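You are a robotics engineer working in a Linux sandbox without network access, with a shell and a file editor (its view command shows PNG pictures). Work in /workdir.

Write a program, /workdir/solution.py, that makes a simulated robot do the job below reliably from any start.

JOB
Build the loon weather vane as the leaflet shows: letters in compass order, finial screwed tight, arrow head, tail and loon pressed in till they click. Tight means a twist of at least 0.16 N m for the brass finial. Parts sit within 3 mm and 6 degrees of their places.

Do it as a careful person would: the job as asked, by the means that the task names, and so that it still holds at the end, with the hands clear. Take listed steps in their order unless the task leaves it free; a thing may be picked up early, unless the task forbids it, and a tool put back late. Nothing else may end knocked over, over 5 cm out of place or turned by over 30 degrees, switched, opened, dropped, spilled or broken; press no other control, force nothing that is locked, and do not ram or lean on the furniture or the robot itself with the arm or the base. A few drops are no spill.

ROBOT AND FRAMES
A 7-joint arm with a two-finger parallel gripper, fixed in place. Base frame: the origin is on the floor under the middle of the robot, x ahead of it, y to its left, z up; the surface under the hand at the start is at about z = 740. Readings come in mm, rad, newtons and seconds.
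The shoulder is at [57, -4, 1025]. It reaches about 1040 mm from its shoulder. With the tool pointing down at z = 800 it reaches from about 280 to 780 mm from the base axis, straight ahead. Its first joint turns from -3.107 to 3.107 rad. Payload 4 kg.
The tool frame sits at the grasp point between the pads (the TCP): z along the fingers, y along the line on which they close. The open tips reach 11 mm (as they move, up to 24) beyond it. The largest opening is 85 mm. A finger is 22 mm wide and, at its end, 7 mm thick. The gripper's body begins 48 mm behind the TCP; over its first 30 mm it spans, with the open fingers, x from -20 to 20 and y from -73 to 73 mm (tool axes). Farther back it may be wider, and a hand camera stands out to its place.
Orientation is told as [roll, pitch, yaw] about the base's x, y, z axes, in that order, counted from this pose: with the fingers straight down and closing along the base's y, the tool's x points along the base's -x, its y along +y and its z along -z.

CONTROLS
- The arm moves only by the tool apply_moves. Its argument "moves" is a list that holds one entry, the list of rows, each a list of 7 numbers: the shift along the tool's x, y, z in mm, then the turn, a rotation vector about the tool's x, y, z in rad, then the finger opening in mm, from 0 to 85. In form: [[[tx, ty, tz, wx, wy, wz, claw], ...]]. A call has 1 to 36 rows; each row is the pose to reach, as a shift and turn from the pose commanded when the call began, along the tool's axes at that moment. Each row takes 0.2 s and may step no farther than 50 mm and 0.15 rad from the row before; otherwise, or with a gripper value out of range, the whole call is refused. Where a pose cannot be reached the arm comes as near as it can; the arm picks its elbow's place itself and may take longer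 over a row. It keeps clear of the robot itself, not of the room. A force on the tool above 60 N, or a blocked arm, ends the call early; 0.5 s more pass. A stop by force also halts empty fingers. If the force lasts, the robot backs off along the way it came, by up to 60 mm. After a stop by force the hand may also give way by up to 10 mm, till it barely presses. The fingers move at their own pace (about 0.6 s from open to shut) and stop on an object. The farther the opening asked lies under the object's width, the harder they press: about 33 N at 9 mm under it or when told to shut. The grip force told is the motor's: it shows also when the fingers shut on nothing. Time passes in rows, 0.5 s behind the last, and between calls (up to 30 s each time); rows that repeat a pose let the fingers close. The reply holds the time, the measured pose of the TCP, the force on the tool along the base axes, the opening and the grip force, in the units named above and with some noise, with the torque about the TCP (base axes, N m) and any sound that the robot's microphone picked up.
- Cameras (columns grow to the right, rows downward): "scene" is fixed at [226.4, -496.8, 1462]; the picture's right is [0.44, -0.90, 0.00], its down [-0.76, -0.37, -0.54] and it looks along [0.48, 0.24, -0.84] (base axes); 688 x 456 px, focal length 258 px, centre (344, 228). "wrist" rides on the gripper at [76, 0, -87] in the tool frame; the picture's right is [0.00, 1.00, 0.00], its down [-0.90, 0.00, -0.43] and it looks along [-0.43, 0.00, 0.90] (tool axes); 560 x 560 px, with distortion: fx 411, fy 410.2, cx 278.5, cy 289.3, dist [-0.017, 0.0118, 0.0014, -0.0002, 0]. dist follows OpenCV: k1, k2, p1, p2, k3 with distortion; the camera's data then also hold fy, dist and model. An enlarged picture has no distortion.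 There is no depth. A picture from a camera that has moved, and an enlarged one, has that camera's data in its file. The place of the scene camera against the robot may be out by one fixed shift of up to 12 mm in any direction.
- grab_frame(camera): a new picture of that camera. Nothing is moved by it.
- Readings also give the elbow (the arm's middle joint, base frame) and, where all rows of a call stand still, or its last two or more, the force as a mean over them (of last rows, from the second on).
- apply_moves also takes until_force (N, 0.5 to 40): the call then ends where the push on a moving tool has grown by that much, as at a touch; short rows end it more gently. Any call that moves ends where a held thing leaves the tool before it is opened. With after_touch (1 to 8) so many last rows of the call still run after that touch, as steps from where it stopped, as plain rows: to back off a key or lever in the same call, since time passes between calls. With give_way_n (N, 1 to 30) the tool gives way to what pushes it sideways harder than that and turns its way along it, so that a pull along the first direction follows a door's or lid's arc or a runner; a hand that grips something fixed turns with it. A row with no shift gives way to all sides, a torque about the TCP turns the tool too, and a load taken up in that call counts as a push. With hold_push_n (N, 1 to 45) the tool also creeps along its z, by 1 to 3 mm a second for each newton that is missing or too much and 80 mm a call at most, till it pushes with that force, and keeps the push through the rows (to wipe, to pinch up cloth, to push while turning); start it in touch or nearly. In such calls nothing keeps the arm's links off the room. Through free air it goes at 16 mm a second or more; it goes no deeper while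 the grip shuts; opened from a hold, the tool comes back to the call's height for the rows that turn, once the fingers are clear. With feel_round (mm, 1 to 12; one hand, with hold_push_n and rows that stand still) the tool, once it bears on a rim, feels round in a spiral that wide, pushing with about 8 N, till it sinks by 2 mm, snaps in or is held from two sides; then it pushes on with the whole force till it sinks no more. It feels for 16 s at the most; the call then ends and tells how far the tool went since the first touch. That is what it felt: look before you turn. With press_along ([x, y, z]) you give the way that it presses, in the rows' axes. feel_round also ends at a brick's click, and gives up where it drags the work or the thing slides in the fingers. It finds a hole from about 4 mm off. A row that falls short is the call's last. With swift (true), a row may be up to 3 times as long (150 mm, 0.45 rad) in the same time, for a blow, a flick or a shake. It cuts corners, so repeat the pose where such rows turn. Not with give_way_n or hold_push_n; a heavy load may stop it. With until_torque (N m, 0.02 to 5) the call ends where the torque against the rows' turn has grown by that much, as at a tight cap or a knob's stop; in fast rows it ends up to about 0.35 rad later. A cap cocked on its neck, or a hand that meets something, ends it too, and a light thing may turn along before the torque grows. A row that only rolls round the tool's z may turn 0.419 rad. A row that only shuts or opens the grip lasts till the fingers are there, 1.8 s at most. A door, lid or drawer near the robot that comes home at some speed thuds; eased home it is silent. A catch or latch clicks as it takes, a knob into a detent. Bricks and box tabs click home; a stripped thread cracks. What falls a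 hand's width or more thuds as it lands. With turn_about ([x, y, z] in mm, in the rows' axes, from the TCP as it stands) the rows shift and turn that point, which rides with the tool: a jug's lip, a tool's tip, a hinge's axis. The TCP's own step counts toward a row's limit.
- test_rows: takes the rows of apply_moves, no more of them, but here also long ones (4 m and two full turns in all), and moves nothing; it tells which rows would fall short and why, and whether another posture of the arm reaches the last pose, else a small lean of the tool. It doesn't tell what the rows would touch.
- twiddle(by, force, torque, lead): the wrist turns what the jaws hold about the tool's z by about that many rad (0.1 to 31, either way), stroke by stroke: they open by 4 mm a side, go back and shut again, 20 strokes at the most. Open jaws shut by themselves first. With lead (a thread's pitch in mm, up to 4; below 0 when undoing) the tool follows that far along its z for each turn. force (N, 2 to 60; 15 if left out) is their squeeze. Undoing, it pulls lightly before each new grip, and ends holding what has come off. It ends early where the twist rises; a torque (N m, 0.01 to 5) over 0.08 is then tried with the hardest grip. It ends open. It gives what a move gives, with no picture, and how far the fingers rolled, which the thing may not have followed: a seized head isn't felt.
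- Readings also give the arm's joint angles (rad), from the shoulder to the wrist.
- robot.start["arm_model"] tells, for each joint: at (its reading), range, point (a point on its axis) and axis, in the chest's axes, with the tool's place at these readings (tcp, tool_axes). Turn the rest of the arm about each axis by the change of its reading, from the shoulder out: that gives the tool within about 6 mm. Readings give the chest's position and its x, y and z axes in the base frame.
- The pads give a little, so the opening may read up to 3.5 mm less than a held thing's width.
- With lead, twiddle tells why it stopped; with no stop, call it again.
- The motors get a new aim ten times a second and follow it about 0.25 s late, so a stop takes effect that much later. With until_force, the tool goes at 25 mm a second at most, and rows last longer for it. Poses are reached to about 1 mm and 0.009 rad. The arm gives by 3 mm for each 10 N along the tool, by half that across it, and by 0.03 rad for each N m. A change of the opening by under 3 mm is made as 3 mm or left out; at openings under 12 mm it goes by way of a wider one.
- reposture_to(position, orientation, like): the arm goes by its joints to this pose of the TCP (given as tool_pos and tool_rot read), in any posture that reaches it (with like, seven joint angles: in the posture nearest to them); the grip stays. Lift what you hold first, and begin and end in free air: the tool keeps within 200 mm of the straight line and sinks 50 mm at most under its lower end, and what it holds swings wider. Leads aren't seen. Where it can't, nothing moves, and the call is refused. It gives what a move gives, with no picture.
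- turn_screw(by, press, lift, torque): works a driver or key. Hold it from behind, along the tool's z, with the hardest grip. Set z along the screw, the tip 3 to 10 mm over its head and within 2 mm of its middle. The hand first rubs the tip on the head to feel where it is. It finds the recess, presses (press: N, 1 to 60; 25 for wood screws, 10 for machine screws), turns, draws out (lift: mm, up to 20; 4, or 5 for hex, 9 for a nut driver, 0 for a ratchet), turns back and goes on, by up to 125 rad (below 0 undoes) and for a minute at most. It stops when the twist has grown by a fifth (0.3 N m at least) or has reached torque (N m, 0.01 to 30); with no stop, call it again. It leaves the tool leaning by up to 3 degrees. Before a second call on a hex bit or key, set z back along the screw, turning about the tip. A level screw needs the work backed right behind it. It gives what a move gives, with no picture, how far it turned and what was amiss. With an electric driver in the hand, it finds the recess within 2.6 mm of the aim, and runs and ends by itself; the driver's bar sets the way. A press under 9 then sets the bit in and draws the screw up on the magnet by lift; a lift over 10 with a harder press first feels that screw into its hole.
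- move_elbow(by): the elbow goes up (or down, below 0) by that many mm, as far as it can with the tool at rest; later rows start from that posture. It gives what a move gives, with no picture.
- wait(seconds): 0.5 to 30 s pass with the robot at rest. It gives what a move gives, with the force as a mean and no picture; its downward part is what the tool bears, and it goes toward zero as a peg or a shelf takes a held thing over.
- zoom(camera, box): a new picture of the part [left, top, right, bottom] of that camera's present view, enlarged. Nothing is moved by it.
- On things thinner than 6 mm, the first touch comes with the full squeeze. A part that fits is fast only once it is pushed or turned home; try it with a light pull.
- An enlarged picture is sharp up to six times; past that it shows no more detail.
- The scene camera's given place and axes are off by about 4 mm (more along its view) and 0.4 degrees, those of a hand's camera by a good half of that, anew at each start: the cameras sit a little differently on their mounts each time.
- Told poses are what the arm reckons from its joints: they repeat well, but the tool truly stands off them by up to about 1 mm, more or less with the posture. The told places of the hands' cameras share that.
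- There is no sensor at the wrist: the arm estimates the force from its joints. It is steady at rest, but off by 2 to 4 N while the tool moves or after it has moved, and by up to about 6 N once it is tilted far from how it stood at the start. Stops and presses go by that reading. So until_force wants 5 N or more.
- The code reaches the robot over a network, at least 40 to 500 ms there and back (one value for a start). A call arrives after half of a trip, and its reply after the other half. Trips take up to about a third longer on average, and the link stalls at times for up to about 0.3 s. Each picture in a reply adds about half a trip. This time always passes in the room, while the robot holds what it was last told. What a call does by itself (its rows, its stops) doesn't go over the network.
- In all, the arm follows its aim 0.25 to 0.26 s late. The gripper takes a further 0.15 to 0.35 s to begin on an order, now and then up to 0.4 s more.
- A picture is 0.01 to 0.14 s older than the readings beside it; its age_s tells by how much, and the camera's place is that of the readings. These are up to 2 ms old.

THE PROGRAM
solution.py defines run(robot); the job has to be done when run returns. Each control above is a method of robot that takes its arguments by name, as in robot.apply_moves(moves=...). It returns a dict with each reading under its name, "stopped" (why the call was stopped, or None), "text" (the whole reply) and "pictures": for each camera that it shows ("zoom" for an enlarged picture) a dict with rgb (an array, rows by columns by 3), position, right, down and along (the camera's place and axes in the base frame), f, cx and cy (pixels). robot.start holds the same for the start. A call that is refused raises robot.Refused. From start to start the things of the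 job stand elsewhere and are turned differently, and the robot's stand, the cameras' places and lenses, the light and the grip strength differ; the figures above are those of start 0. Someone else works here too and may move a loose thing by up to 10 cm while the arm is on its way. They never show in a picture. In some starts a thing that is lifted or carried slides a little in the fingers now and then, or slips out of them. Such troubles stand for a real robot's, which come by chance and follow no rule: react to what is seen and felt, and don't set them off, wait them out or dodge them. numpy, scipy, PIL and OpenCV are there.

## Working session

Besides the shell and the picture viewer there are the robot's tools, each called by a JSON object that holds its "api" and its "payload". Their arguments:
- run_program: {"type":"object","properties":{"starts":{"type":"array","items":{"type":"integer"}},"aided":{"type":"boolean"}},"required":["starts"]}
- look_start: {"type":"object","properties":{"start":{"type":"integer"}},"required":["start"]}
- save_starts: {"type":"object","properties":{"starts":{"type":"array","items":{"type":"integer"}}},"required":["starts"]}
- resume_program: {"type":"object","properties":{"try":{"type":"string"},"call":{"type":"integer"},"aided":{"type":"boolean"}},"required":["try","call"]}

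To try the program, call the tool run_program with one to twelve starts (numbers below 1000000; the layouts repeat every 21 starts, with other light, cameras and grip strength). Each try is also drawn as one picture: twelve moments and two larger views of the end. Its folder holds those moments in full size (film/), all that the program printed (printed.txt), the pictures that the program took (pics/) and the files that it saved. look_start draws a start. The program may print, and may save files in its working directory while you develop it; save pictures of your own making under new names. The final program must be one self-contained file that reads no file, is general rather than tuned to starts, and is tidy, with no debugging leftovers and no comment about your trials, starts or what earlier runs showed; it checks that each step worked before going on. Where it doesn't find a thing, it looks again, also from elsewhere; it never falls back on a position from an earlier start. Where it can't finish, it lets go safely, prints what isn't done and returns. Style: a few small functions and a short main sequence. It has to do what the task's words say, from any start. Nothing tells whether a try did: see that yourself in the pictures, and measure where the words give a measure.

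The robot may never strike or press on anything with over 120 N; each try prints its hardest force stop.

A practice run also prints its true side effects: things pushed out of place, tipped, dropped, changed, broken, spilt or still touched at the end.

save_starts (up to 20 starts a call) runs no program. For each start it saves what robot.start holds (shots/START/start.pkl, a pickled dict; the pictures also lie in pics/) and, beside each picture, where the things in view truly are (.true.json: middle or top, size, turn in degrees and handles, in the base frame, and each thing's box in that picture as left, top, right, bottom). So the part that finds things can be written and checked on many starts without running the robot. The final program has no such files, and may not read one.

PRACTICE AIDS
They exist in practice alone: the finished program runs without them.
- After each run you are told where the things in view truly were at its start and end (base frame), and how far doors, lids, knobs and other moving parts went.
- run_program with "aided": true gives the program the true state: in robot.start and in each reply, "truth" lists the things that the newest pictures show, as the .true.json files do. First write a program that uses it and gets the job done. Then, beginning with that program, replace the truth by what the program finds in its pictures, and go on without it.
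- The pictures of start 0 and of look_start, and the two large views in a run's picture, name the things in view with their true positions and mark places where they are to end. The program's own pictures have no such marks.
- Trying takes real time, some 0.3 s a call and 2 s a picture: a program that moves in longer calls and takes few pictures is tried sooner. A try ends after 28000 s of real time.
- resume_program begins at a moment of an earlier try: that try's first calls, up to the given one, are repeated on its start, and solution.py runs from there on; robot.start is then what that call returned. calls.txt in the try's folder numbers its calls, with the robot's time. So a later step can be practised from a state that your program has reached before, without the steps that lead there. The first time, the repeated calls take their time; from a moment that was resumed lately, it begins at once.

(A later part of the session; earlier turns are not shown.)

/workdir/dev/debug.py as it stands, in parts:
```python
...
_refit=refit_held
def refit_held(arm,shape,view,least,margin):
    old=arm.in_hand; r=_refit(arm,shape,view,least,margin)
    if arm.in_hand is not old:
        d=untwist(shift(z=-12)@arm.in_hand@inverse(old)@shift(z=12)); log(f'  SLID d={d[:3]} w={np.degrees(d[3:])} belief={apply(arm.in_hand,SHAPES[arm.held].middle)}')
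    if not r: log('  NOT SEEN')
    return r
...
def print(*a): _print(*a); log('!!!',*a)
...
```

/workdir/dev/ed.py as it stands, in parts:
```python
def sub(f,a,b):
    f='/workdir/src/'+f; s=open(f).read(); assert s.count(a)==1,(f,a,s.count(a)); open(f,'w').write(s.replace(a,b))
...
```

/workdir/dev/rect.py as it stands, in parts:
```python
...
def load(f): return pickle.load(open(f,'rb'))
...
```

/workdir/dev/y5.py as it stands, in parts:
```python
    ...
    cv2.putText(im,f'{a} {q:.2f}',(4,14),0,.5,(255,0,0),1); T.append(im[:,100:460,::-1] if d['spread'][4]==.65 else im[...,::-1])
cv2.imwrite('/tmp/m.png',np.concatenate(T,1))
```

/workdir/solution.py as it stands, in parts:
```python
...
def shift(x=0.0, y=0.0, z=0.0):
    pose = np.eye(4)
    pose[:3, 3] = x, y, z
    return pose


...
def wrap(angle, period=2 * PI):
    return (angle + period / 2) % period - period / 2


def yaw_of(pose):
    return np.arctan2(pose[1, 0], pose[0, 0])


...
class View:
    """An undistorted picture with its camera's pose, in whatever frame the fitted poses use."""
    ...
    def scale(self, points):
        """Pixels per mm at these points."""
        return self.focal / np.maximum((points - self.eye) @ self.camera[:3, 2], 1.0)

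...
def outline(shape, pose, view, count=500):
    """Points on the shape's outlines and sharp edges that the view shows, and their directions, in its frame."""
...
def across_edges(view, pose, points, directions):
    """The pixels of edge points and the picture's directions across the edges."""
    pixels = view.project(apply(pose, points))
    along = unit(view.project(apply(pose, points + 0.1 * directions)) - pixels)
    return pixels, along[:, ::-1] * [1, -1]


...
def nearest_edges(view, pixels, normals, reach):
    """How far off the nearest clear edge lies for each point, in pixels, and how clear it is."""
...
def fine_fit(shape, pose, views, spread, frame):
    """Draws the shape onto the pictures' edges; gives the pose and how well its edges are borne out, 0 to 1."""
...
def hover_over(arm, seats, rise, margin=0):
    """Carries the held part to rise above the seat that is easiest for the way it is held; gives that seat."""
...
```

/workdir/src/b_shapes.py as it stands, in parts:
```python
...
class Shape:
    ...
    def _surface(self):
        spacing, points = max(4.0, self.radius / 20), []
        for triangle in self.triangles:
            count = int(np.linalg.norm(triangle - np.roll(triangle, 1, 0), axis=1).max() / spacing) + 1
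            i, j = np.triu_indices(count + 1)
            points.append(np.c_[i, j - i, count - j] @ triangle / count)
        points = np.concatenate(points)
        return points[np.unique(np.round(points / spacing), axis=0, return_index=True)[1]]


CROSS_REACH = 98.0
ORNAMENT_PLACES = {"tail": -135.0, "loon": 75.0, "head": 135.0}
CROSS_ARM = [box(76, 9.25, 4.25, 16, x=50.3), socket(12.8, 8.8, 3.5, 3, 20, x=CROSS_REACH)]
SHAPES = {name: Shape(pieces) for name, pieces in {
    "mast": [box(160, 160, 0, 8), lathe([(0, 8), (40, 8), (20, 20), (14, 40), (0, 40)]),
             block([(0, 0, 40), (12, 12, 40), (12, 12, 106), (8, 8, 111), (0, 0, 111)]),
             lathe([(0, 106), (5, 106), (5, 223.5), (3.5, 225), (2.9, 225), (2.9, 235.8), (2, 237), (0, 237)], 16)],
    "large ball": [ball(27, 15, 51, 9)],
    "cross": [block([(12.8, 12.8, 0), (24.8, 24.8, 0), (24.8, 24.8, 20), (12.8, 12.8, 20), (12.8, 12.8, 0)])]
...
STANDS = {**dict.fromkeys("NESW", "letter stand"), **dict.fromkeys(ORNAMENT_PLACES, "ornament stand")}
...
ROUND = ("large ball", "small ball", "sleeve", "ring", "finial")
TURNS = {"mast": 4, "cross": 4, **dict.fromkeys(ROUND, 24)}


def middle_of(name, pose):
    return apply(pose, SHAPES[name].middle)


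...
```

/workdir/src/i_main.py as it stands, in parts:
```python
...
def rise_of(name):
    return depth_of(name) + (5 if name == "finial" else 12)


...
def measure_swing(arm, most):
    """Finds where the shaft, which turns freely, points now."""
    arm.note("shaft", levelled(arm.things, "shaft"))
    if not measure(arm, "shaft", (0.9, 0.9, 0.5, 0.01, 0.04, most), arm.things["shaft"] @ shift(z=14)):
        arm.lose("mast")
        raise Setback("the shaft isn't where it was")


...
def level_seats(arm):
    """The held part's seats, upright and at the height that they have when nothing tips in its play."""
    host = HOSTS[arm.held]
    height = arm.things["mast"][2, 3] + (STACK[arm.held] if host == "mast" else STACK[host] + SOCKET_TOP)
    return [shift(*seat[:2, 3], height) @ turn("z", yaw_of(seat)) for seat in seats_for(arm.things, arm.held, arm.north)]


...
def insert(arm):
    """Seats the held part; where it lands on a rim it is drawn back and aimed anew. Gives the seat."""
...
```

```bash
cd /workdir; cat src/h_job.py src/i_main.py
```

```text
# ---------------------------------------------------------------- handling parts

CLEAR = 0.5


def measure(arm, name, spread, frame=None):
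    """Looks at a thing and corrects its pose if it shows clearly; tells whether it did."""
    shape, pose = SHAPES[name], arm.things[name]
    view = arm.look(middle_of(name, pose), 2 * shape.radius + 25, name)
    pose, share = fit(shape, pose, [view], spread, frame)
    if share > CLEAR:
        arm.note(name, pose)
    return share > CLEAR


def view_held(arm):
    name, shape = arm.held, SHAPES[arm.held]
    if shape.radius > 100:
        return arm.look(apply(arm.tool, (0, 0, 12)), 130, name)
    return arm.look(middle_of(name, arm.things[name]), 2 * shape.radius + 25, name)


def refit_held(arm, shape, view, least, margin, slide=9):
    """Takes the held part to have slid if that fits the picture better by the margin; tells whether it shows.

    The picture hardly tells a shift along the line of sight, so slides other than up or down are tried last.
    """
    pose, rolls = arm.things[arm.held], 0.1 if "ball" in arm.held else 0.003
    pads = arm.tool @ shift(z=12) @ turn("y", np.arctan2(-arm.tool[2, 0], -arm.tool[2, 2]))
    best = fine_fit(shape, pose, [view], np.array([0.1, 0.3, 0.1, 0.003, 0.002, 0.003]), pads)[1]
    for spread, gain in (((0.3, 0.3, slide, rolls, slide / 23, rolls), margin), ((7, 0.3, 7, rolls, 0.65, rolls), 0.25)):
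        moved, share = fit(shape, pose, [view], spread, pads) if best + gain < 1 else (pose, 0)
        if share > max(best + gain, least):
            arm.things[arm.held], arm.in_hand, best = moved, inverse(arm.tool) @ moved, share
    return best > least


def measure_held(arm):
    """Finds how the part lies between the pads now; tells whether it shows."""
    view = view_held(arm)
    return refit_held(arm, arm.tracing, view, 0.6, 0.06) or refit_held(arm, SHAPES[arm.held], view, CLEAR, 0.12)


def take_hold(arm, name, grasp):
    """Notes how the part lies between the pads and traces its edges, by which a later slide will show."""
    askew = untwist(inverse(arm.tool) @ arm.things[name] @ grasp.tool)
    arm.held, arm.grasp, arm.in_hand = name, grasp, twist(askew * (1, 0, 1, 0, 1, 0)) @ inverse(grasp.tool)
    arm.things[name] = arm.tool @ arm.in_hand
    view = view_held(arm)
    seen = refit_held(arm, SHAPES[name], view, CLEAR, 0.15, 1.5)
    arm.tracing = Tracing(SHAPES[name], arm.things[name], view) if seen else SHAPES[name]


def aim_at(arm, name, reach):
    """Corrects where a resting part is and how it is turned; if it isn't there, nor are those in the same holder."""
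    pose = arm.things[name]
    if not measure(arm, name, (reach, reach, 0, 0, 0, 0 if name in ROUND and upright(pose) else 0.13)):
        mates = [other for other in STANDS if STANDS[other] == STANDS.get(name) and name not in arm.fallen]
        for other in {name, *mates} & arm.things.keys() - set(arm.built):
            arm.lose(other)
        raise Setback(f"the {name} isn't where it was")


def reach_for(arm, name, grasp):
    """Brings the open fingers round a part and shuts them."""
    arm.grip(grasp.width + FINGER_ROOM)
    arm.travel(backed_off(arm.things[name] @ grasp.tool, STANDOFF))
    aim_at(arm, name, 10)
    arm.slide(backed_off(arm.things[name] @ grasp.tool, 35))
    aim_at(arm, name, 2)
    tool = arm.things[name] @ grasp.tool
    arm.settle(backed_off(tool, 35), 1.5)
    if arm.slide(tool, 5, until_force=10):
        arm.settle(tool, 0.8)
    if np.linalg.norm(arm.tool[:3, 3] - tool[:3, 3]) < 3:
        arm.grip(0)
        if abs(arm.width - grasp.width) < 4:
            return
        arm.grip(grasp.width + FINGER_ROOM)
    arm.slide(backed_off(tool, STANDOFF), 15)
    shun(name, grasp)
    if name not in arm.built:
        arm.lose(name, fallen=True)
    raise Setback(f"missed the {name}")


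def pick(arm, name, move):
    arm.things[name] = move.pose
    reach_for(arm, name, move.grasp)
    take_hold(arm, name, move.grasp)
    arm.slide(shift(z=LIFT) @ arm.tool, 12)


def release(arm):
    arm.held = None
    arm.grip(arm.width + RELEASE_ROOM + 1)
    arm.slide(backed_off(arm.tool, RETREAT), 15)


def hover_over(arm, seats, rise, margin=0):
    """Carries the held part to rise above the seat that is easiest for the way it is held; gives that seat."""
    grasp = Grasp(inverse(arm.in_hand), round(arm.width), 0)
    seat = placing(Obstacles(arm.things, arm.held, -2.0), seats, grasp, rise)[1]
    if seat is None:
        raise Setback(f"can't bring the {arm.held} to its place as it is held")
    goal = shift(z=rise) @ seat @ grasp.tool
    arm.travel(raised(goal, goal[2, 3] + margin) if margin else goal)
    if not measure_held(arm) and not measure_held(arm):
        raise Setback(f"can't see how the {arm.held} lies in the fingers")
    return seat


def bring_down(arm, seat, depth, force):
    """Lowers the held part from just above its entry until it bears; gives how far it stays above the seat."""
    goal = seat @ inverse(arm.in_hand)
    arm.settle(shift(z=depth + 4) @ goal)
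    arm.slide(shift(z=-7) @ goal, 3 if depth < 45 else 5, until_force=force)
    measure_held(arm)
    return arm.things[arm.held][2, 3] - seat[2, 3]


def nudges(arm, seat):
    """Yields the seat and places around it, for a part that has landed on a rim."""
    along, across = unit(np.cross(arm.tool[:3, 1], UP)), arm.tool[:3, 1]
    for step in (0 * along, 2 * along, -2 * along, 2 * across, -2 * across, 4 * along, -4 * along):
        yield shift(*step) @ seat


def set_down(arm, seats):
    """Puts the held part on the table or into a stand."""
    name = arm.held
    seat = hover_over(arm, seats, 25)
    slotted, hover = in_stand(name, seat), arm.tool
    for seat in nudges(arm, seat):
        if bring_down(arm, seat, TAB_LENGTH - 2 if slotted else 2, 6) < (4 if slotted else 12):
            release(arm)
            arm.things[name] = shift(*seat[:2, 3], TABLE_TOP) @ turn("z", yaw_of(seat)) @ rests(name, False)[0] if slotted else seat
            return arm.fallen.add(name)
        arm.slide(shift(z=hover[2, 3] - arm.tool[2, 3]) @ arm.tool, 5)
    raise Setback(f"can't set the {name} down")


def lay_aside(arm):
    """Lowers the held part onto a free place, however it lies in the fingers, and lets go."""
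    name, obstacles, bodies = arm.held, Obstacles(arm.things, arm.held), arm.bodies()
    options = []
    for place, heading, lean in itertools.product(free_places(arm.things, name), range(12), np.arange(-3, 4) * 0.3):
        tool = aimed(heading * PI / 6, lean)
        points = apply(tool @ arm.in_hand, SHAPES[name].corners)
        tool = shift(*place - (*points.mean(0)[:2], points[:, 2].min() - 25)) @ tool
        options.append((tool, np.ptp(points[:, 2]) / 20, [tool]))
    tool = obstacles.easiest(options, bodies)[1]
    if tool is None:
        raise Setback(f"found no place for the {name}")
    arm.travel(tool)
    arm.slide(shift(z=-45) @ tool, 3, until_force=6)
    release(arm)
    arm.lose(name, fallen=True)


def put_away(arm):
    """Frees the fingers of a part that is held badly, standing it up if that can be done."""
    name = arm.held
    shun(name, arm.grasp)
    stops = standing_stops(arm.things, name, free_places(arm.things, name))
    try:
        set_down(arm, [seat for stop in stops for seat in turned_alike(name, stop)])
    except Setback:
        if arm.held:
            lay_aside(arm)


# ---------------------------------------------------------------- building the vane

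def facing(cross, direction):
    """The cross's pose with its x along the arm that is nearest to this direction."""
    return min(turned_alike("cross", cross), key=lambda pose: abs(wrap(yaw_of(pose) - direction)))


def seats_for(things, name, north):
    """The poses that the part may have on the vane; north is the direction of the cross's arm for the N."""
    if name in ORNAMENT_PLACES:
        return [things["shaft"] @ shift(ORNAMENT_PLACES[name], 0, SOCKET_TOP)]
    if name in STACK:
        seat = things["mast"] @ shift(z=STACK[name])
        if name == "shaft":
            return [shift(*seat[:3, 3]) @ turn("z", yaw_of(facing(things["cross"], north - PI / 2)))]
        return turned_alike(name, seat)
    bar = facing(things["cross"], north - "NESW".index(name) * PI / 2)
    return [bar @ shift(CROSS_REACH, 0, SOCKET_TOP) @ turn("z", PI if name in "SW" else 0)]


def depth_of(name):
    """How far above its seat a part can first meet the vane."""
    return MAST_TOP - STACK[name] if name in STACK else {"head": 35, "tail": 31}.get(name, TAB_LENGTH + 4)


def rise_of(name):
    return depth_of(name) + (5 if name == "finial" else 12)


def direct_move(things, name, north):
    grasps = None
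    if name == "finial":
        grasps = [Grasp(shift(z=21) @ aimed(0, lean) @ shift(z=17 - tip_at(27)), 27, 50 * lean)
                  for lean in np.arange(9) * 0.015]
    return choose_move(things, name, seats_for(things, name, north), rise_of(name), grasps)


def choose_north(things):
    """The arm of the cross for the N that makes the letters and the arrow easiest to put on."""
    def trouble(north):
        later = {**things, "cross": things["mast"] @ shift(z=STACK["cross"])}
        later["shaft"] = seats_for(later, "shaft", north)[0]
        moves = [direct_move(later, name, north) for name in STANDS if name in things]
        arrow = Bodies([np.concatenate([apply(seats_for(later, name, north)[0], SHAPES[name].points)
                                        for name in ORNAMENT_PLACES])])
        gap = arrow.distances(apply(things["leaflet"], SHAPES["leaflet"].points), 40.0).min()
        return sum(move.cost if move else 20 for move in moves) + (40 - gap) ** 2 / 100
    return min(yaw_of(things["mast"]) + np.arange(4) * PI / 2, key=trouble)


def fetch(arm, name):
    """Takes the part in a grasp that leads to its seat, setting it down on the way if none does from where it lies."""
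    for _ in range(3):
        move = direct_move(arm.things, name, arm.north)
        if move:
            return pick(arm, name, move)
        move = choose_detour(arm.things, name, lambda things: direct_move(things, name, arm.north))
        pick(arm, name, move)
        set_down(arm, move.seats)
    raise Setback(f"found no grasp for the {name}")


def levelled(things, name):
    """The pose of the cross or the shaft without the tilt and shift that its play allows."""
    return shift(*apply(things["mast"], (0, 0, STACK[name]))) @ turn("z", yaw_of(things[name]))


def measure_swing(arm, most):
    """Finds where the shaft, which turns freely, points now."""
    arm.note("shaft", levelled(arm.things, "shaft"))
    if not measure(arm, "shaft", (0.9, 0.9, 0.5, 0.01, 0.04, most), arm.things["shaft"] @ shift(z=14)):
        arm.lose("mast")
        raise Setback("the shaft isn't where it was")


def peek_at(arm, host, entry):
    """Pictures of the stud or socket under the held part, from the pose on either side that shows it best."""
    points, hover = apply(arm.things[host], SHAPES[host].points), arm.tool
    points = points[np.argsort(np.linalg.norm(points - entry, axis=1))[:40]]
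    obstacles, bodies, screens, views = Obstacles(arm.things, arm.held), arm.bodies(), arm.screens(host), []
    level = turn("z", yaw_of(hover @ turn("z", -PI / 2)) + PI / 2)
    for side in (-1, 1):
        options = []
        for step in itertools.product((-50, -25, 0, 25), (20 * side, 40 * side), (0, 20)):
            tool = shift(*apply(level, step)) @ hover
            view = arm.expected_view(tool)
            unseen = hidden(view, points, np.concatenate([screens, arm.hand_screens(tool)])) | ~view.shows(points, 30)
            options.append((tool, 5 * unseen.mean() + (abs(step[0]) + step[2] - abs(step[1])) / 150,
                            between(hover, tool, 12)[::-1]))
        peek = obstacles.easiest(options, bodies)[1]
        if peek is not None:
            arm.slide(peek, 25)
            views.append(arm.look(entry - (0, 0, 8), 70, host))
    arm.slide(hover, 25)
    return views


def measure_entry(arm, host, entry):
    """Corrects the pose of the mast, the cross or the shaft from close to where the held part is to enter."""
    views = peek_at(arm, host, entry)
    if host == "mast":
        pose, share = fit(SHAPES[host], arm.things[host], views, (8, 8, 0.9, 0, 0, 0), shift(*entry))
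    else:
        pose = levelled(arm.things, host)
        hub = shift(*middle_of(host, pose)) @ turn("z", np.arctan2(*(entry - pose[:3, 3])[1::-1]))
        pose, share = fit(SHAPES[host], pose, views, (3, 0.9, 0.5, 0.015, 0.045, 0.065), hub)
    if share < CLEAR:
        arm.lose("mast")
        raise Setback(f"the {host} isn't where it was")
    arm.note(host, pose)


def level_seats(arm):
    """The held part's seats, upright and at the height that they have when nothing tips in its play."""
    host = HOSTS[arm.held]
    height = arm.things["mast"][2, 3] + (STACK[arm.held] if host == "mast" else STACK[host] + SOCKET_TOP)
    return [shift(*seat[:2, 3], height) @ turn("z", yaw_of(seat)) for seat in seats_for(arm.things, arm.held, arm.north)]


def line_up(arm):
    """Brings the held part over its entry and measures both; gives its seat."""
    name, host = arm.held, HOSTS[arm.held]
    hover_over(arm, level_seats(arm), rise_of(name), 20)
    if host == "shaft":
        measure_swing(arm, 0.45)
    seat = hover_over(arm, level_seats(arm), rise_of(name))
    measure_entry(arm, host, apply(seat, (0, 0, depth_of(name) if host == "mast" else 0)))
    measure_held(arm)
    return min(level_seats(arm), key=lambda pose: angle_between(pose, seat))


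def press_home(arm):
    """Presses harder and harder until the tab snaps in; tells whether it did or, failing a sound, resists a pull."""
    for force in (12, 18, 25, 32):
        if "snap" in arm.sounds:
            break
        arm.slide(shift(z=-force / 2 - 8) @ arm.tool, 1.5, until_force=force)
        arm.slide(shift(z=1) @ arm.tool)
    return "snap" in arm.sounds or not arm.slide(shift(z=20) @ arm.tool, 1.5, until_force=8)


def screw_tight(arm):
    """Turns the finial down until it resists the twist; tells whether it did."""
    tight = False
    for _ in range(6):
        if not tight:
            arm.command("twiddle", by=25, force=25, torque=0.24, lead=1.0)
            tight = "twist" in str(arm.reading["stopped"])
    if not tight:
        arm.grip(0)
    return tight


def insert(arm):
    """Seats the held part; where it lands on a rim it is drawn back and aimed anew. Gives the seat."""
    name = arm.held
    for nudge in (0, 0, 2, -2, 4, -4):
        seat = line_up(arm)
        hover, arm.sounds = arm.tool, ""
        aside = nudge * unit(np.cross(hover[:3, 1], UP))
        if bring_down(arm, shift(*aside) @ seat, depth_of(name), 8) < (9 if name == "finial" else 4):
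            if screw_tight(arm) if name == "finial" else name not in ORNAMENT_PLACES or press_home(arm):
                return seat
        arm.slide(shift(z=hover[2, 3] - arm.tool[2, 3]) @ arm.tool, 5, until_force=20)
    raise Setback(f"the {name} doesn't go home")


def seen_at(arm, name, seat):
    """Tells whether the part shows at this seat, from here or from one of two other sides; its host may tip."""
    spread, hub = (2, 2, 3, 0.015, 0.015, 0 if name in ROUND else 0.1), None
    if name in STANDS:
        spread, hub = (2.5, 2.5, 1.5, 0.1, 0.1, 0.05), levelled(arm.things, HOSTS[name]) @ shift(z=10)
    for look in range(3):
        arm.things[name] = seat
        if look:
            arm.travel(side_view(arm, name, elsewhere=True))
        if measure(arm, name, spread, hub) and abs(arm.things[name][2, 3] - seat[2, 3]) < (4 if name in STACK else 14):
            arm.things[name] = arm.things[name] if name in STACK else seat
            return True
    arm.lose(name, fallen=True)
    return False


def put_on(arm, name):
    if arm.held != name:
        fetch(arm, name)
    seat = insert(arm)
    release(arm)
    arm.things[name] = seat if name in STACK else seats_for(arm.things, name, arm.north)[0]
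    if name not in ORNAMENT_PLACES and not seen_at(arm, name, arm.things[name]):
        raise Setback(f"the {name} isn't on its seat")
    arm.built.append(name)


def point_arrow_east(arm, tolerance):
    """Looks where the arrow points and swings it back by its bar if that is too far from east."""
    grasps = [Grasp(shift(-80, 0, 11) @ aimed(heading, lean) @ shift(z=6 - tip_at(8)), 8, abs(lean))
              for heading in FACES for lean in np.arange(-3, 7) * 0.13]
    for _ in range(4):
        arm.travel(lookout(arm.things["mast"][:3, 3]))
        measure_swing(arm, PI)
        pose = levelled(arm.things, "shaft")
        swing = wrap(yaw_of(seats_for(arm.things, "shaft", arm.north)[0]) - yaw_of(pose))
        if abs(swing) < tolerance:
            return
        arc = [pose @ turn("z", angle) for angle in np.linspace(0, np.clip(swing, -1.2, 1.2), 13)]
        move = choose_move(arm.things, "shaft", arc[-1:], 0, grasps)
        if move is None:
            break
        reach_for(arm, "shaft", move.grasp)
        on_shaft = inverse(levelled(arm.things, "shaft")) @ arm.tool
        arm.follow([step @ on_shaft for step in arc[1:]], until_force=10)
        arm.note("shaft", arm.tool @ inverse(on_shaft))
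        release(arm)
    print("The arrow does not point east.")


def check_vane(arm):
    """Looks the finished vane over; a letter or an ornament that has come off counts as loose again."""
    point_arrow_east(arm, 0.06)
    for name in STANDS:
        if not seen_at(arm, name, arm.things[name]):
            arm.built.remove(name)
            raise Setback(f"the {name} has come off")


def get_ready(arm):
    """Checks the hand's camera and finds the table, on which everything is still to be found."""
    arm.calibrate()
    views = [View(p["rgb"], camera_of(p), p["f"], (p["cx"], p["cy"])) for p in arm.robot.start["pictures"].values()]
    arm.things["table"] = find_table(views)
    arm.lost = dict.fromkeys(("leaflet", "mast", *ORDER), arm.things["table"][:3, 3])


def take_stock(arm):
    """Finds what is lost; a part that slipped over the vane may have fallen onto its seat."""
    arm.rise()
    if "mast" not in arm.things:
        survey(arm)
    name = next((name for name in ORDER if name not in arm.built), None)
    if name in arm.fallen & arm.lost.keys() - {"finial", *ORNAMENT_PLACES} and "mast" not in arm.lost:
        place, seat = arm.lost[name], seats_for(arm.things, name, arm.north)[0]
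        if np.linalg.norm((place - seat[:3, 3])[:2]) < 60 and seen_at(arm, name, seat):
            del arm.lost[name]
            arm.built.append(name)
    if arm.lost:
        search(arm)
    if "cross" not in arm.built:
        arm.north = choose_north(arm.things)
    if "shaft" in arm.built:
        point_arrow_east(arm, PI if arm.held else 0.3)


def stand_clear(arm):
    """Puts away what is still in the fingers and raises the hand."""
    for step in (put_away, Arm.rise)[not arm.held:]:
        try:
            step(arm)
        except (Setback, arm.robot.Refused) as setback:
            print("Setback:", setback)


def run(robot):
    arm, setbacks, stuck_with = Arm(robot), [], None
    get_ready(arm)
    while len(setbacks) < 25 and not (len(setbacks) >= 4 and len(set(setbacks[-4:])) == 1):
        try:
            take_stock(arm)
            for name in ORDER:
                if name not in arm.built:
                    put_on(arm, name)
            check_vane(arm)
            break
        except (Setback, robot.Refused) as setback:
            print("Setback:", setback)
            setbacks.append(str(setback))
            if arm.held and arm.held == stuck_with:
                stand_clear(arm)
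            stuck_with = arm.held
    stand_clear(arm)
    missing = [name for name in ORDER if name not in arm.built]
    print("Not done: " + ", ".join(missing) if missing else "The weather vane is built.")
```

```bash
cd /workdir; cat dev/debug.py; cat dev/build.sh dev/lg.sh dev/ev.sh; ls; ls runs 2>/dev/null | tail -20
```

```text
# ---- development only
import pickle as _pk, time as _tm
np.set_printoptions(precision=2,suppress=True,linewidth=190)
TN={'mast':'weather vane mast','large ball':'large copper ball','cross':'compass cross','N':'north letter','E':'east letter','S':'south letter','W':'west letter','small ball':'small copper ball','sleeve':'long brass sleeve','shaft':'arrow shaft','ring':'white bearing ring','finial':'brass finial','tail':'arrow tail','loon':'loon figure','head':'arrow head','leaflet':'leaflet'}
_print=print
def log(*a):
    with open('log.txt','a') as f: _print(*a,file=f)
NT={b:a for a,b in TN.items()}; ARM=[None]; LAST={}; HELD={}; TRUTH={}; _N=[0]; SAVE_VIEWS=True
def true_pose(n):
    t=TRUTH[TN[n]]; R=turn('z',np.radians(t['yaw']))
    if t['tilt']>60: R=R@(turn('y',PI/2) if n=='finial' else turn('x',PI/2))
    elif n=='head': R=R@turn('y',np.radians(t['tilt']))
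    return shift(*t['centre'])@R@shift(*-SHAPES[n].middle)
def _name(shape): return next((n for n,s in SHAPES.items() if s.middle is shape.middle),'other')
_fit=fit; QUIET=[False]
def fit(shape,pose,views,spread,frame=None,tries=5):
    P,q=_fit(shape,pose,views,spread,frame,tries)
    if QUIET[0] or not views: return P,q
    n=_name(shape); _N[0]+=1; F=shift(*apply(pose,shape.middle)) if frame is None else frame
    d=untwist(inverse(F)@P@inverse(pose)@F); t=TRUTH.get(TN.get(n))
    log(f'  fit{_N[0]:03d} {n} q={q:.2f} d={d[:3]} w={np.degrees(d[3:])} at={apply(P,shape.middle)} yaw={np.degrees(yaw_of(P)):.1f}', f"true={t['centre']} {t['yaw']} {t['tilt']}" if t else '')
    if SAVE_VIEWS:
        ims=[]
        for v in views[:2]:
            im=np.ascontiguousarray((255*(v.rgb/255.)**(1/1.3)).astype(np.uint8)); p,_=outline(shape,P,v,500)
            for u in v.project(apply(P,p)): cv2.circle(im,tuple(np.round(u*8).astype(int)),5,(0,255,0),-1,cv2.LINE_AA,3)
            ims.append(im)
        tag=f"f{_N[0]:03d}_{n.replace(' ','')}"
        cv2.imwrite(tag+'.jpg',np.concatenate(ims,1)[...,::-1])
        _pk.dump(dict(name=n,edges=shape.edges if isinstance(shape,Tracing) else None,pose=pose,result=P,spread=spread,frame=frame,truth=t,views=[(cv2.imencode('.png',v.rgb)[1],v.camera,v.focal,v.centre,v.screens.astype(np.float32),v.focus,v.depth) for v in views]),open(tag+'.pkl','wb'))
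    return P,q
_matches=matches
def matches(overviews,table,name,rests):
    QUIET[0]=True; r=_matches(overviews,table,name,rests); QUIET[0]=False
    log('  match',name,[(round(float(m[0]),2),middle_of(name,m[2]).round().tolist(),round(np.degrees(yaw_of(m[2])))) for m in sorted(r,key=lambda m:-m[0])[:3]])
    return r
class Spy:
    def __init__(s,robot):
        s._r=robot; s.start=robot.start; s.Refused=robot.Refused; s._n=globals().get('FIRST',0); s._note(robot.start)
    def _note(s,r):
        out=[]
        for t in r.get('truth') or []:
            TRUTH[t['name']]=t; n=NT.get(t['name'],t['name']); c=np.array(t['centre']); a=ARM[0]
            if a is not None and a.held==n and 'tool_pos' in r:
                T=shift(*r['tool_pos']); T[:3,:3]=Rotation.from_euler('xyz',r['tool_rot']).as_matrix(); T=T@turn('y',PI)
                l=apply(inverse(T),c); old=HELD.get(n)
                if old is None or np.abs(l-old).max()>1.8: HELD[n]=l; out.append(f"   * in hand {n} {l} tilt={t['tilt']} yaw={t['yaw']} belief={apply(a.in_hand,SHAPES[n].middle)}")
                LAST.pop(n,None)
            else:
                HELD.pop(n,None); old=LAST.get(n)
                if old is None: LAST[n]=t
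                elif np.abs(c-old['centre']).max()>1.5 or (abs(wrap(t['yaw']-old['yaw'],360))>1.5 and n not in ROUND) or abs(t['tilt']-old['tilt'])>1.5:
                    LAST[n]=t; out.append(f"   * moved {n} {old['centre']} {old['yaw']} {old['tilt']} -> {t['centre']} {t['yaw']} {t['tilt']}")
        return out
    def __getattr__(s,k):
        f=getattr(s._r,k)
        def call(**kw):
            r=f(**kw); out=s._note(r); s._n+=1
            if 'tool_pos' in r:
                rows=kw.get('moves',[[]])[0]; opts={a:b for a,b in kw.items() if a not in('moves','like','position','orientation')}
                head=r['text'].split('clock')[0].strip()[:260].replace('\n',' ')
                extra={a:b for a,b in r.items() if a not in ('stopped','text','clock','tool_pos','tool_rot','contact_force','ft_torque','grip_width','grasp_force','joint angles','elbow','truth','pictures','chest position','chest axes','mean force') and not a.startswith('joints allow')}
                log(f"#{s._n} t={r['clock']:.0f} {k[:7]} n={len(rows)} {opts or ''} p={np.array(r['tool_pos'])} F={np.array(r['contact_force'])} T={np.array(r['ft_torque'])} g={r['grip_width']}/{r['grasp_force']} q={np.array(r['joint angles'])}",r['stopped'] or '',head,extra or '')
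            for o in out: log(o)
            return r
        return call
_pick=pick
def pick(arm,name,m):
    g=m.grasp.tool; log(f'PICK {name} cost={m.cost:.2f} at={g[:3,3]} w={m.grasp.width} lean={np.degrees(np.arcsin(g[2,0])):.0f} q={joints_for(m.pose@g)}')
    return _pick(arm,name,m)
_refit=refit_held
def refit_held(arm,shape,view,least,margin):
    old=arm.in_hand; r=_refit(arm,shape,view,least,margin)
    if arm.in_hand is not old:
        d=untwist(shift(z=-12)@arm.in_hand@inverse(old)@shift(z=12)); log(f'  SLID d={d[:3]} w={np.degrees(d[3:])} belief={apply(arm.in_hand,SHAPES[arm.held].middle)}')
    if not r: log('  NOT SEEN')
    return r
_bring_down=bring_down
def bring_down(*a):
    g=_bring_down(*a); log(f'  GAP {g:.1f}'); return g
def print(*a): _print(*a); log('!!!',*a)
KEYS=('things','built','held','in_hand','mount','opening','north','fallen','lost')
def _save(arm,tag): _pk.dump({**{k:getattr(arm,k) for k in KEYS},'lens':{**arm.lens,'rgb':None}},open(f'state_{arm.robot._n}_{tag.replace(" ","")}.pkl','wb'))
_put_on=put_on
def put_on(arm,name):
    _save(arm,name); log('=====',name,f'cpu={_tm.process_time():.0f}'); _put_on(arm,name)
_find_lost=find_lost
def find_lost(arm,views):
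    log('===== find_lost',list(arm.lost),'fallen',arm.fallen,f'cpu={_tm.process_time():.0f}'); was=list(arm.lost); _find_lost(arm,views)
    log('  FOUND',{n:middle_of(n,arm.things[n]).round(1).tolist() for n in was if n not in arm.lost},'left',list(arm.lost))
_take_stock=take_stock; _SKIP=['STATE' in globals() and not globals().get('STOCK')]
def take_stock(arm):
    if _SKIP[0]: _SKIP[0]=False; return
    _save(arm,'stock'); log('===== stock',f'cpu={_tm.process_time():.0f}'); _take_stock(arm)
_set_down=set_down
def set_down(arm,seats):
    log('SETDOWN',arm.held,seats[0][:3,3],upright(seats[0])); return _set_down(arm,seats)
_init=Arm.__init__
def _new_init(arm,robot):
    ARM[0]=None
    if 'STATE' in globals():
        import base64
        S=_pk.loads(base64.b64decode(STATE)); S['lens']['rgb']=np.zeros((560,560,3),np.uint8)
        arm.robot=Spy(robot); arm.sounds=''; arm.fallen=set(); arm.lost={}; arm.grasp=Grasp(np.eye(4),0,0); arm.__dict__.update(S); arm.tracing=SHAPES.get(arm.held); arm.command('wait',seconds=0.5)
    else: _init(arm,Spy(robot))
    ARM[0]=arm
Arm.__init__=_new_init
if 'STATE' in globals():
    def get_ready(arm): pass
# practice drops: DROP = {part: height in mm above the pick at which the fingers open}
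_pick2=pick
def pick(arm,name,m):
    _pick2(arm,name,m)
    D=globals().get('DROP',{})
    if name in D:
        h=D.pop(name); log('DROP',name,h)
        arm.follow(climb(arm.tool,arm.tool[2,3]+h))
        arm.held=None; arm.grip(arm.width+25); arm.command('wait',seconds=1.0); arm.grip(0); arm.lose(name,fallen=True)
        raise Setback(f'the {name} slipped out of the fingers (practice)')
_run=run
def run(robot):
    try: _run(robot)
    except BaseException as e:
        import traceback; log('!!! CRASH',traceback.format_exc()); raise
#!/bin/bash
# build.sh [extra dev files...]
cd /workdir
{ cat src/[a-z]_*.py; for f in "$@"; do echo; cat dev/$f.py; done; } > solution.py
python -m py_compile solution.py && wc -l solution.py
#!/bin/bash
# lg.sh run [from-pattern] [to-pattern]  : compact log
f=/workdir/runs/$1/log.txt
if [ -n "$2" ]; then awk -v a="$2" -v b="${3:-ZZZZ}" '$0~a{p=1} p&&$0~b&&!($0~a){exit} p' $f; else cat $f; fi | sed -E 's/ q=\[[^]]*\]//; s/ T=\[[^]]*\]//; s/apply_m //; s/ +/ /g; s/\[ /[/g' | cut -c1-${W:-210}
#!/bin/bash
# ev.sh run : events only
grep -nE "^ *\* moved|!!!|GAP|=====|SLID|NOT|PICK|SETDOWN|DROP|FOUND|heard" /workdir/runs/$1/log.txt | sed -E 's/ q=\[[^]]*\]//; s/ T=\[[^]]*\]//; s/ +/ /g; s/\[ /[/g; s/\.0([], ])/\1/g' | cut -c1-${W:-150}
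__pycache__
dev
pics
runs
shots
solution.py
src
start0
v
020_start2
021_start2
022_start0
022_start1
022_start10
022_start9
023_start0
023_start1
023_start10
023_start18
023_start19
023_start3
024_start1
024_start10
024_start19
024_start3
024_start4
024_start5
024_start6
024_start7
```

```bash
cd /workdir; cat dev/y4.py; cat dev/y3.py | head -40; cat dev/s4.py | head -40; ls runs/024_start1; tail -5 runs/024_start1/log.txt | cut -c1-200; cat runs/024_start1/printed.txt; free -m
```

```text
import sys,pickle,glob,copy; sys.path.insert(0,'/workdir')
from solution import *
np.set_printoptions(precision=1,suppress=True,linewidth=190)
class A: pass
k,K=int(sys.argv[1]),int(sys.argv[2]); N=0; E0=[];E1=[]
for run in sorted(glob.glob('/workdir/runs/02[2-4]_*'))[k::K]:
    last=None
    for f in sorted(glob.glob(run+'/f[0-9]*.pkl')):
        d=pickle.load(open(f,'rb'))
        if d['spread'][4]!=.65 or not d['truth'] or d['name'] not in SHAPES: continue
        n=d['name']; v=d['views'][0]; V=View(cv2.imdecode(v[0],1),*v[1:4]); V.screens,V.focus,V.depth=v[4].astype(float),v[5],v[6]
        a=A(); a.tool=d['frame']@shift(z=-12); a.held=n; a.things={n:d['pose']}; a.in_hand=None
        sh=SHAPES[n]
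        if d['edges'] is not None: sh=copy.copy(sh); sh.edges=d['edges']; sh.triangles=np.empty((0,3,3))
        hold=d['edges'] is None and last!=n; last=n
        seen=refit_held(a,sh,V,*((.6,.06) if d['edges'] is not None else (.5,.15,1.5) if hold else (.5,.12)))
        t=np.array(d['truth']['centre']); e=[np.linalg.norm(middle_of(n,p)-t) for p in (d['pose'],a.things[n],d['result'])]; N+=1; E1.append(e[1]); E0.append(e[2])
        if (e[1]>2.2 and (a.in_hand is not None or e[0]>3)) or (e[0]>3 and e[1]<2.2) or not seen: print(f[14:-4],'HOLD' if hold else '','' if seen else 'UNSEEN','before/new/free',np.array(e),flush=True)
print(N,np.mean(E1),np.mean(E0))
import re,sys,glob,numpy as np
for f in sorted(sum([glob.glob(f'/workdir/runs/{a}/log.txt') for a in sys.argv[1:]],[])):
    L=open(f).read().split('\n'); out=[]; first=False
    for i,l in enumerate(L):
        if l.startswith('PICK'): pick=i; lifted=False
        if 'SLID' in l:
            m=re.search(r'fit(\d+) (.*?) q=([\d.]+) .*at=\[(.*?)\] yaw=(\S+) true=\[(.*?)\] (\S+) (\S+)',L[i-1])
            if not m: continue
            v=list(map(float,re.findall(r'-?\d+\.\d*',l))); e=np.array(list(map(float,m[4].split())))-np.array(list(map(float,m[6].split(','))))
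            hold='g=' in L[i-2] and 'n=2 ' in L[i-2]
            if np.linalg.norm(v[:3])>2 or np.linalg.norm(e)>2: out.append(f"  {m[1]} {m[2]} q={m[3]} {'HOLD' if hold else ''} d=({v[0]:.1f},{v[2]:.1f}) {v[4]:.0f}deg err={e.round(1)} tilt={m[8]}")
    print(f.split('/')[3]); print('\n'.join(out))
from sv import *
import sys
for st in map(int,sys.argv[1:]) if sys.argv[1:] else STARTS:
    V,T,d=tiles_of(st); t0=time.time()
    table=find_table(V); O=[o for o in (Overview(v,table) for v in V) if o.wood>0.03]
    P=find_parts(O,table,{"leaflet": [turn("z", yaw_of(table) - PI / 2)], "mast": [np.eye(4)]},.04)
    P.update(find_parts(O,table,{n:rests(n,False) for n in ORDER},.12)); out=[]; P={n:p[0] for n,p in P.items()}
    for n in ('mast',)+ORDER:
        if n not in P: out.append(n+' MISSING'); continue
        c=[m for m in ('NESW' if n in 'NESW' else [n]) if TN[m] in T]
        if not c: continue
        e=min(np.linalg.norm(middle_of(n,P[n])-T[TN[m]]['centre']) for m in c)
        dy=np.degrees(wrap(yaw_of(P[n])-np.radians(T[TN[n]]['yaw']))) if n in('shaft','tail','head','loon') else 0
        if e>4 or abs(dy)>5: out.append(f'{n} e={e:.0f} dy={dy:.0f}')
    L=inverse(table)@P['leaflet'] if 'leaflet' in P else np.eye(4)
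    print(st,out,L[:2,3].round(),round(np.degrees(yaw_of(L))),f'{time.time()-t0:.0f}s',flush=True)
calls.txt
f001_other.jpg
f001_other.pkl
film
film.png
log.txt
pics
printed.txt
solution.py
state_2_stock.pkl
  match S [(0.43, [462.0, 550.0, 780.0], -93), (0.42, [462.0, 547.0, 780.0], 87), (0.38, [456.0, 409.0, 781.0], 87)]
  match E [(0.46, [462.0, 549.0, 781.0], -93), (0.43, [463.0, 550.0, 781.0], 87), (0.39, [456.0, 409.0, 781.0], -93)]
  match N [(0.45, [456.0, 409.0, 781.0], -94), (0.41, [456.0, 410.0, 781.0], 87), (0.4, [463.0, 549.0, 780.0], -92)]
  match small ball [(0.42, [447.0, 131.0, 757.0], 0), (0.21, [760.0, 319.0, 757.0], -1), (0.09, [585.0, 73.0, 758.0], -1)]
  match sleeve [(0.46, [490.0, 76.0, 760.0], 0), (0.15, [487.0, 623.0, 760.0], 0), (0.13, [468.0, 558.0, 761.0], 1)]
               total        used        free      shared  buff/cache   available
Mem:            3984         363        3516          13         349        3621
Swap:              0           0           0
```

```bash
cd /workdir; export OMP_NUM_THREADS=1 OPENBLAS_NUM_THREADS=1
cat > /tmp/e.py <<'EOF'
import sys; sys.path.insert(0,'dev')
from ed import *
sub('src/b_shapes.py','''        return points[np.unique(np.round(points / spacing), axis=0, return_index=True)[1]]
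''','''        return points[np.unique(np.round(points / spacing), axis=0, return_index=True)[1]]

    def drop_seams(self):
        """Leaves out the stretches of edges that lie on another piece, as those don't show on a flat part."""
        edges, shares = np.repeat(self.edges[None], 10, axis=0), np.linspace(0, 1, 11)[:, None, None]
        ends = (1 - shares) * self.edges[:, 0] + shares * self.edges[:, 1]
        edges[:, :, 0], edges[:, :, 1] = ends[:-1], ends[1:]
        hulls, middles = [ConvexHull(piece.reshape(-1, 3)).equations for piece in self.pieces], (ends[:-1] + ends[1:]) / 2
        self.edges = edges[sum((middles @ hull[:, :3].T + hull[:, 3]).max(-1) < 0.2 for hull in hulls) == 1]
''')
sub('src/b_shapes.py','''TURNS = {"mast": 4, "cross": 4, **dict.fromkeys(ROUND, 24)}
''','''TURNS = {"mast": 4, "cross": 4, **dict.fromkeys(ROUND, 24)}
for flat_part in STANDS:
    SHAPES[flat_part].drop_seams()
''')
sub('src/i_main.py','''    hover_over(arm, level_seats(arm), rise_of(name), 20)
    if host == "shaft":
        measure_swing(arm, 0.45)
    seat''','''    hover_over(arm, level_seats(arm), rise_of(name), 20)
    seat''')
sub('dev/debug.py','''def refit_held(arm,shape,view,least,margin):
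    old=arm.in_hand; r=_refit(arm,shape,view,least,margin)''','''def refit_held(arm,*a):
    old=arm.in_hand; r=_refit(arm,*a)''')
EOF
cp solution.py /tmp/old_solution.py; cat dev/ed.py; python /tmp/e.py; dev/build.sh
cat > dev/y6.py <<'EOF'
import sys,pickle,glob,importlib.util; sys.path.insert(0,'/workdir')
import numpy as np, cv2, collections
import solution as B
spec=importlib.util.spec_from_file_location('old','/tmp/old_solution.py'); A=importlib.util.module_from_spec(spec); sys.modules['old']=A; spec.loader.exec_module(A)
R=collections.defaultdict(list)
for f in sorted(glob.glob('/workdir/runs/024_*/f[0-9]*.pkl'))[int(sys.argv[1])::int(sys.argv[2])]:
    d=pickle.load(open(f,'rb')); n=d['name']
    if n not in B.STANDS or d['edges'] is not None or not d['truth']: continue
    t=np.array(d['truth']['centre'])
    if np.linalg.norm(B.middle_of(n,d['result'])-t)>2.5: continue
    v=d['views'][0]; V=B.View(cv2.imdecode(v[0],1),*v[1:4]); V.screens,V.focus,V.depth=v[4].astype(float),v[5],v[6]
    fr=B.shift(*B.middle_of(n,d['result'])); sp=np.array([.5,.5,.5,.01,.01,.01])
    R[n].append([M.fine_fit(M.SHAPES[n],d['result'],[V],sp,fr)[1] for M in (A,B)])
for n,r in R.items():
    r=np.array(r); print(n,len(r),'mean',r.mean(0).round(2),'p10',np.percentile(r,10,axis=0).round(2),'min',r.min(0).round(2))
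EOF
time python dev/y6.py 0 1
```

```text
def sub(f,a,b):
    f='/workdir/src/'+f; s=open(f).read(); assert s.count(a)==1,(f,a,s.count(a)); open(f,'w').write(s.replace(a,b))
def cut(f,a,b,new):
    """replace from a up to (not including) b; b None = end"""
    f='/workdir/src/'+f; s=open(f).read(); assert s.count(a)==1,(f,a,s.count(a)); i=s.index(a); j=len(s) if b is None else s.index(b,i+1)
    open(f,'w').write(s[:i]+new+s[j:])
1821 solution.py
loon 30 mean [0.65 0.65] p10 [0.24 0.24] min [0.2 0.2]
tail 46 mean [0.81 0.81] p10 [0.69 0.69] min [0.57 0.57]
S 68 mean [0.62 0.62] p10 [0.42 0.42] min [0.21 0.21]
N 45 mean [0.76 0.76] p10 [0.56 0.56] min [0.49 0.49]
W 45 mean [0.67 0.67] p10 [0.57 0.57] min [0. 0.]
E 67 mean [0.65 0.65] p10 [0.49 0.49] min [0.24 0.24]
head 32 mean [0.72 0.72] p10 [0.56 0.56] min [0. 0.]Traceback (most recent call last):
  File "/tmp/e.py", line 3, in <module>
    sub('src/b_shapes.py','''        return points[np.unique(np.round(points / spacing), axis=0, return_index=True)[1]]
    ~~~^^^^^^^^^^^^^^^^^^^^^^^^^^^^^^^^^^^^^^^^^^^^^^^^^^^^^^^^^^^^^^^^^^^^^^^^^^^^^^^^^^^^^^^^^^^^^^^^^^^^^^^^^^^^^^^^
    ''','''        return points[np.unique(np.round(points / spacing), axis=0, return_index=True)[1]]
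    ^^^^^^^^^^^^^^^^^^^^^^^^^^^^^^^^^^^^^^^^^^^^^^^^^^^^^^^^^^^^^^^^^^^^^^^^^^^^^^^^^^^^^^^^^^^^^^^^^
    ...<7 lines>...
            self.edges = edges[sum((middles @ hull[:, :3].T + hull[:, 3]).max(-1) < 0.2 for hull in hulls) == 1]
            ^^^^^^^^^^^^^^^^^^^^^^^^^^^^^^^^^^^^^^^^^^^^^^^^^^^^^^^^^^^^^^^^^^^^^^^^^^^^^^^^^^^^^^^^^^^^^^^^^^^^
    ''')
    ^^^^
  File "/workdir/dev/ed.py", line 2, in sub
    f='/workdir/src/'+f; s=open(f).read(); assert s.count(a)==1,(f,a,s.count(a)); open(f,'w').write(s.replace(a,b))
                           ~~~~^^^
FileNotFoundError: [Errno 2] No such file or directory: '/workdir/src/src/b_shapes.py'

real	0m30.406s
user	0m26.949s
sys	0m1.162s
```

```bash
cd /workdir; export OMP_NUM_THREADS=1 OPENBLAS_NUM_THREADS=1
sed -i "s#sub('src/#sub('#; s#sub('dev/debug.py'#sub('../dev/debug.py'#" /tmp/e.py; python /tmp/e.py; dev/build.sh; time python dev/y6.py 0 1
```

```text
1829 solution.py
loon 30 mean [0.65 0.65] p10 [0.24 0.25] min [0.2  0.19]
tail 46 mean [0.81 0.81] p10 [0.69 0.68] min [0.57 0.61]
S 68 mean [0.62 0.63] p10 [0.42 0.42] min [0.21 0.2 ]
N 45 mean [0.76 0.78] p10 [0.56 0.58] min [0.49 0.5 ]
W 45 mean [0.67 0.7 ] p10 [0.57 0.62] min [0.   0.29]
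E 67 mean [0.65 0.67] p10 [0.49 0.52] min [0.24 0.23]
head 32 mean [0.72 0.73] p10 [0.56 0.57] min [0. 0.]
real	0m27.989s
user	0m27.274s
sys	0m0.581s
```

```bash
cd /workdir; export OMP_NUM_THREADS=1 OPENBLAS_NUM_THREADS=1
cat > dev/y7.py <<'EOF'
import sys,pickle,glob; sys.path.insert(0,'/workdir')
import numpy as np, cv2, collections
import solution as B
R=[]
for f in sorted(glob.glob('/workdir/runs/024_*/f[0-9]*.pkl')):
    if f[:-4].split('_')[-1] not in sys.argv[1].split(','): continue
    d=pickle.load(open(f,'rb')); n=d['name']
    if d['edges'] is not None or not d['truth']: continue
    t=np.array(d['truth']['centre'])
    if np.linalg.norm(B.middle_of(n,d['result'])-t)>2.5: continue
    if n in 'NESW' and abs(B.wrap(np.degrees(B.yaw_of(d['result']))-d['truth']['yaw'],360 if n=='E' else 180))>10: continue
    v=d['views'][0]; V=B.View(cv2.imdecode(v[0],1),*v[1:4]); V.screens,V.focus,V.depth=v[4].astype(float),v[5],v[6]
    fr=B.shift(*B.middle_of(n,d['result'])); sp=np.array([.5,.5,.5,.01,.01,.01])
    P,q=B.fine_fit(B.SHAPES[n],d['result'],[V],sp,fr)
    R.append((q,f,V,P,n))
R.sort(key=lambda r:r[0]); ims=[]
for q,f,V,P,n in R[int(sys.argv[2]):int(sys.argv[2])+12]:
    im=np.ascontiguousarray(V.rgb.copy()); p,dd=B.outline(B.SHAPES[n],P,V,300)
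    px,nm=B.across_edges(V,P,p,dd); w=max(.35*V.scale(P[:3,3]),1.5); o,c=B.nearest_edges(V,px,nm,w); s=np.minimum(c/.6,1)*np.exp(-(o/w)**2)
    for u,k in zip(px,s): cv2.circle(im,tuple(np.round(u).astype(int)),2,(int(255*(1-k)),int(255*k),0),-1)
    cv2.putText(im,f'{f[18:-4]} {q:.2f}',(5,25),0,.8,(0,0,255),2); ims.append(cv2.resize(im,(400,400),interpolation=cv2.INTER_AREA))
while len(ims)%4: ims.append(0*ims[0])
cv2.imwrite('/tmp/m.png',np.concatenate([np.concatenate(ims[i:i+4],1) for i in range(0,len(ims),4)])[...,::-1])
print([round(r[0],2) for r in R])
EOF
python dev/y7.py E,S 0
```

```text
[np.float64(0.2), np.float64(0.23), np.float64(0.32), np.float64(0.37), np.float64(0.44), np.float64(0.44), np.float64(0.45), np.float64(0.47), np.float64(0.51), np.float64(0.51), np.float64(0.51), np.float64(0.54), np.float64(0.58), np.float64(0.58), np.float64(0.61), np.float64(0.63), np.float64(0.63), np.float64(0.63), np.float64(0.63), np.float64(0.63), np.float64(0.64), np.float64(0.64), np.float64(0.64), np.float64(0.64), np.float64(0.64), np.float64(0.64), np.float64(0.65), np.float64(0.66), np.float64(0.66), np.float64(0.66), np.float64(0.67), np.float64(0.67), np.float64(0.67), np.float64(0.68), np.float64(0.68), np.float64(0.68), np.float64(0.68), np.float64(0.68), np.float64(0.68), np.float64(0.69), np.float64(0.69), np.float64(0.69), np.float64(0.69), np.float64(0.7), np.float64(0.7), np.float64(0.71), np.float64(0.71), np.float64(0.71), np.float64(0.71), np.float64(0.72), np.float64(0.72), np.float64(0.73), np.float64(0.73), np.float64(0.74), np.float64(0.74), np.float64(0.74), np.float64(0.74), np.float64(0.74), np.float64(0.75), np.float64(0.75), np.float64(0.75), np.float64(0.76), np.float64(0.76), np.float64(0.76), np.float64(0.76), np.float64(0.76), np.float64(0.77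), np.float64(0.77), np.float64(0.77), np.float64(0.77), np.float64(0.78), np.float64(0.78), np.float64(0.78), np.float64(0.78), np.float64(0.78), np.float64(0.78), np.float64(0.79), np.float64(0.79), np.float64(0.79), np.float64(0.79), np.float64(0.79), np.float64(0.8), np.float64(0.8), np.float64(0.8), np.float64(0.8), np.float64(0.8), np.float64(0.81), np.float64(0.81), np.float64(0.82), np.float64(0.83), np.float64(0.83), np.float64(0.83), np.float64(0.83), np.float64(0.83), np.float64(0.83), np.float64(0.84), np.float64(0.84), np.float64(0.86), np.float64(0.91)]
```

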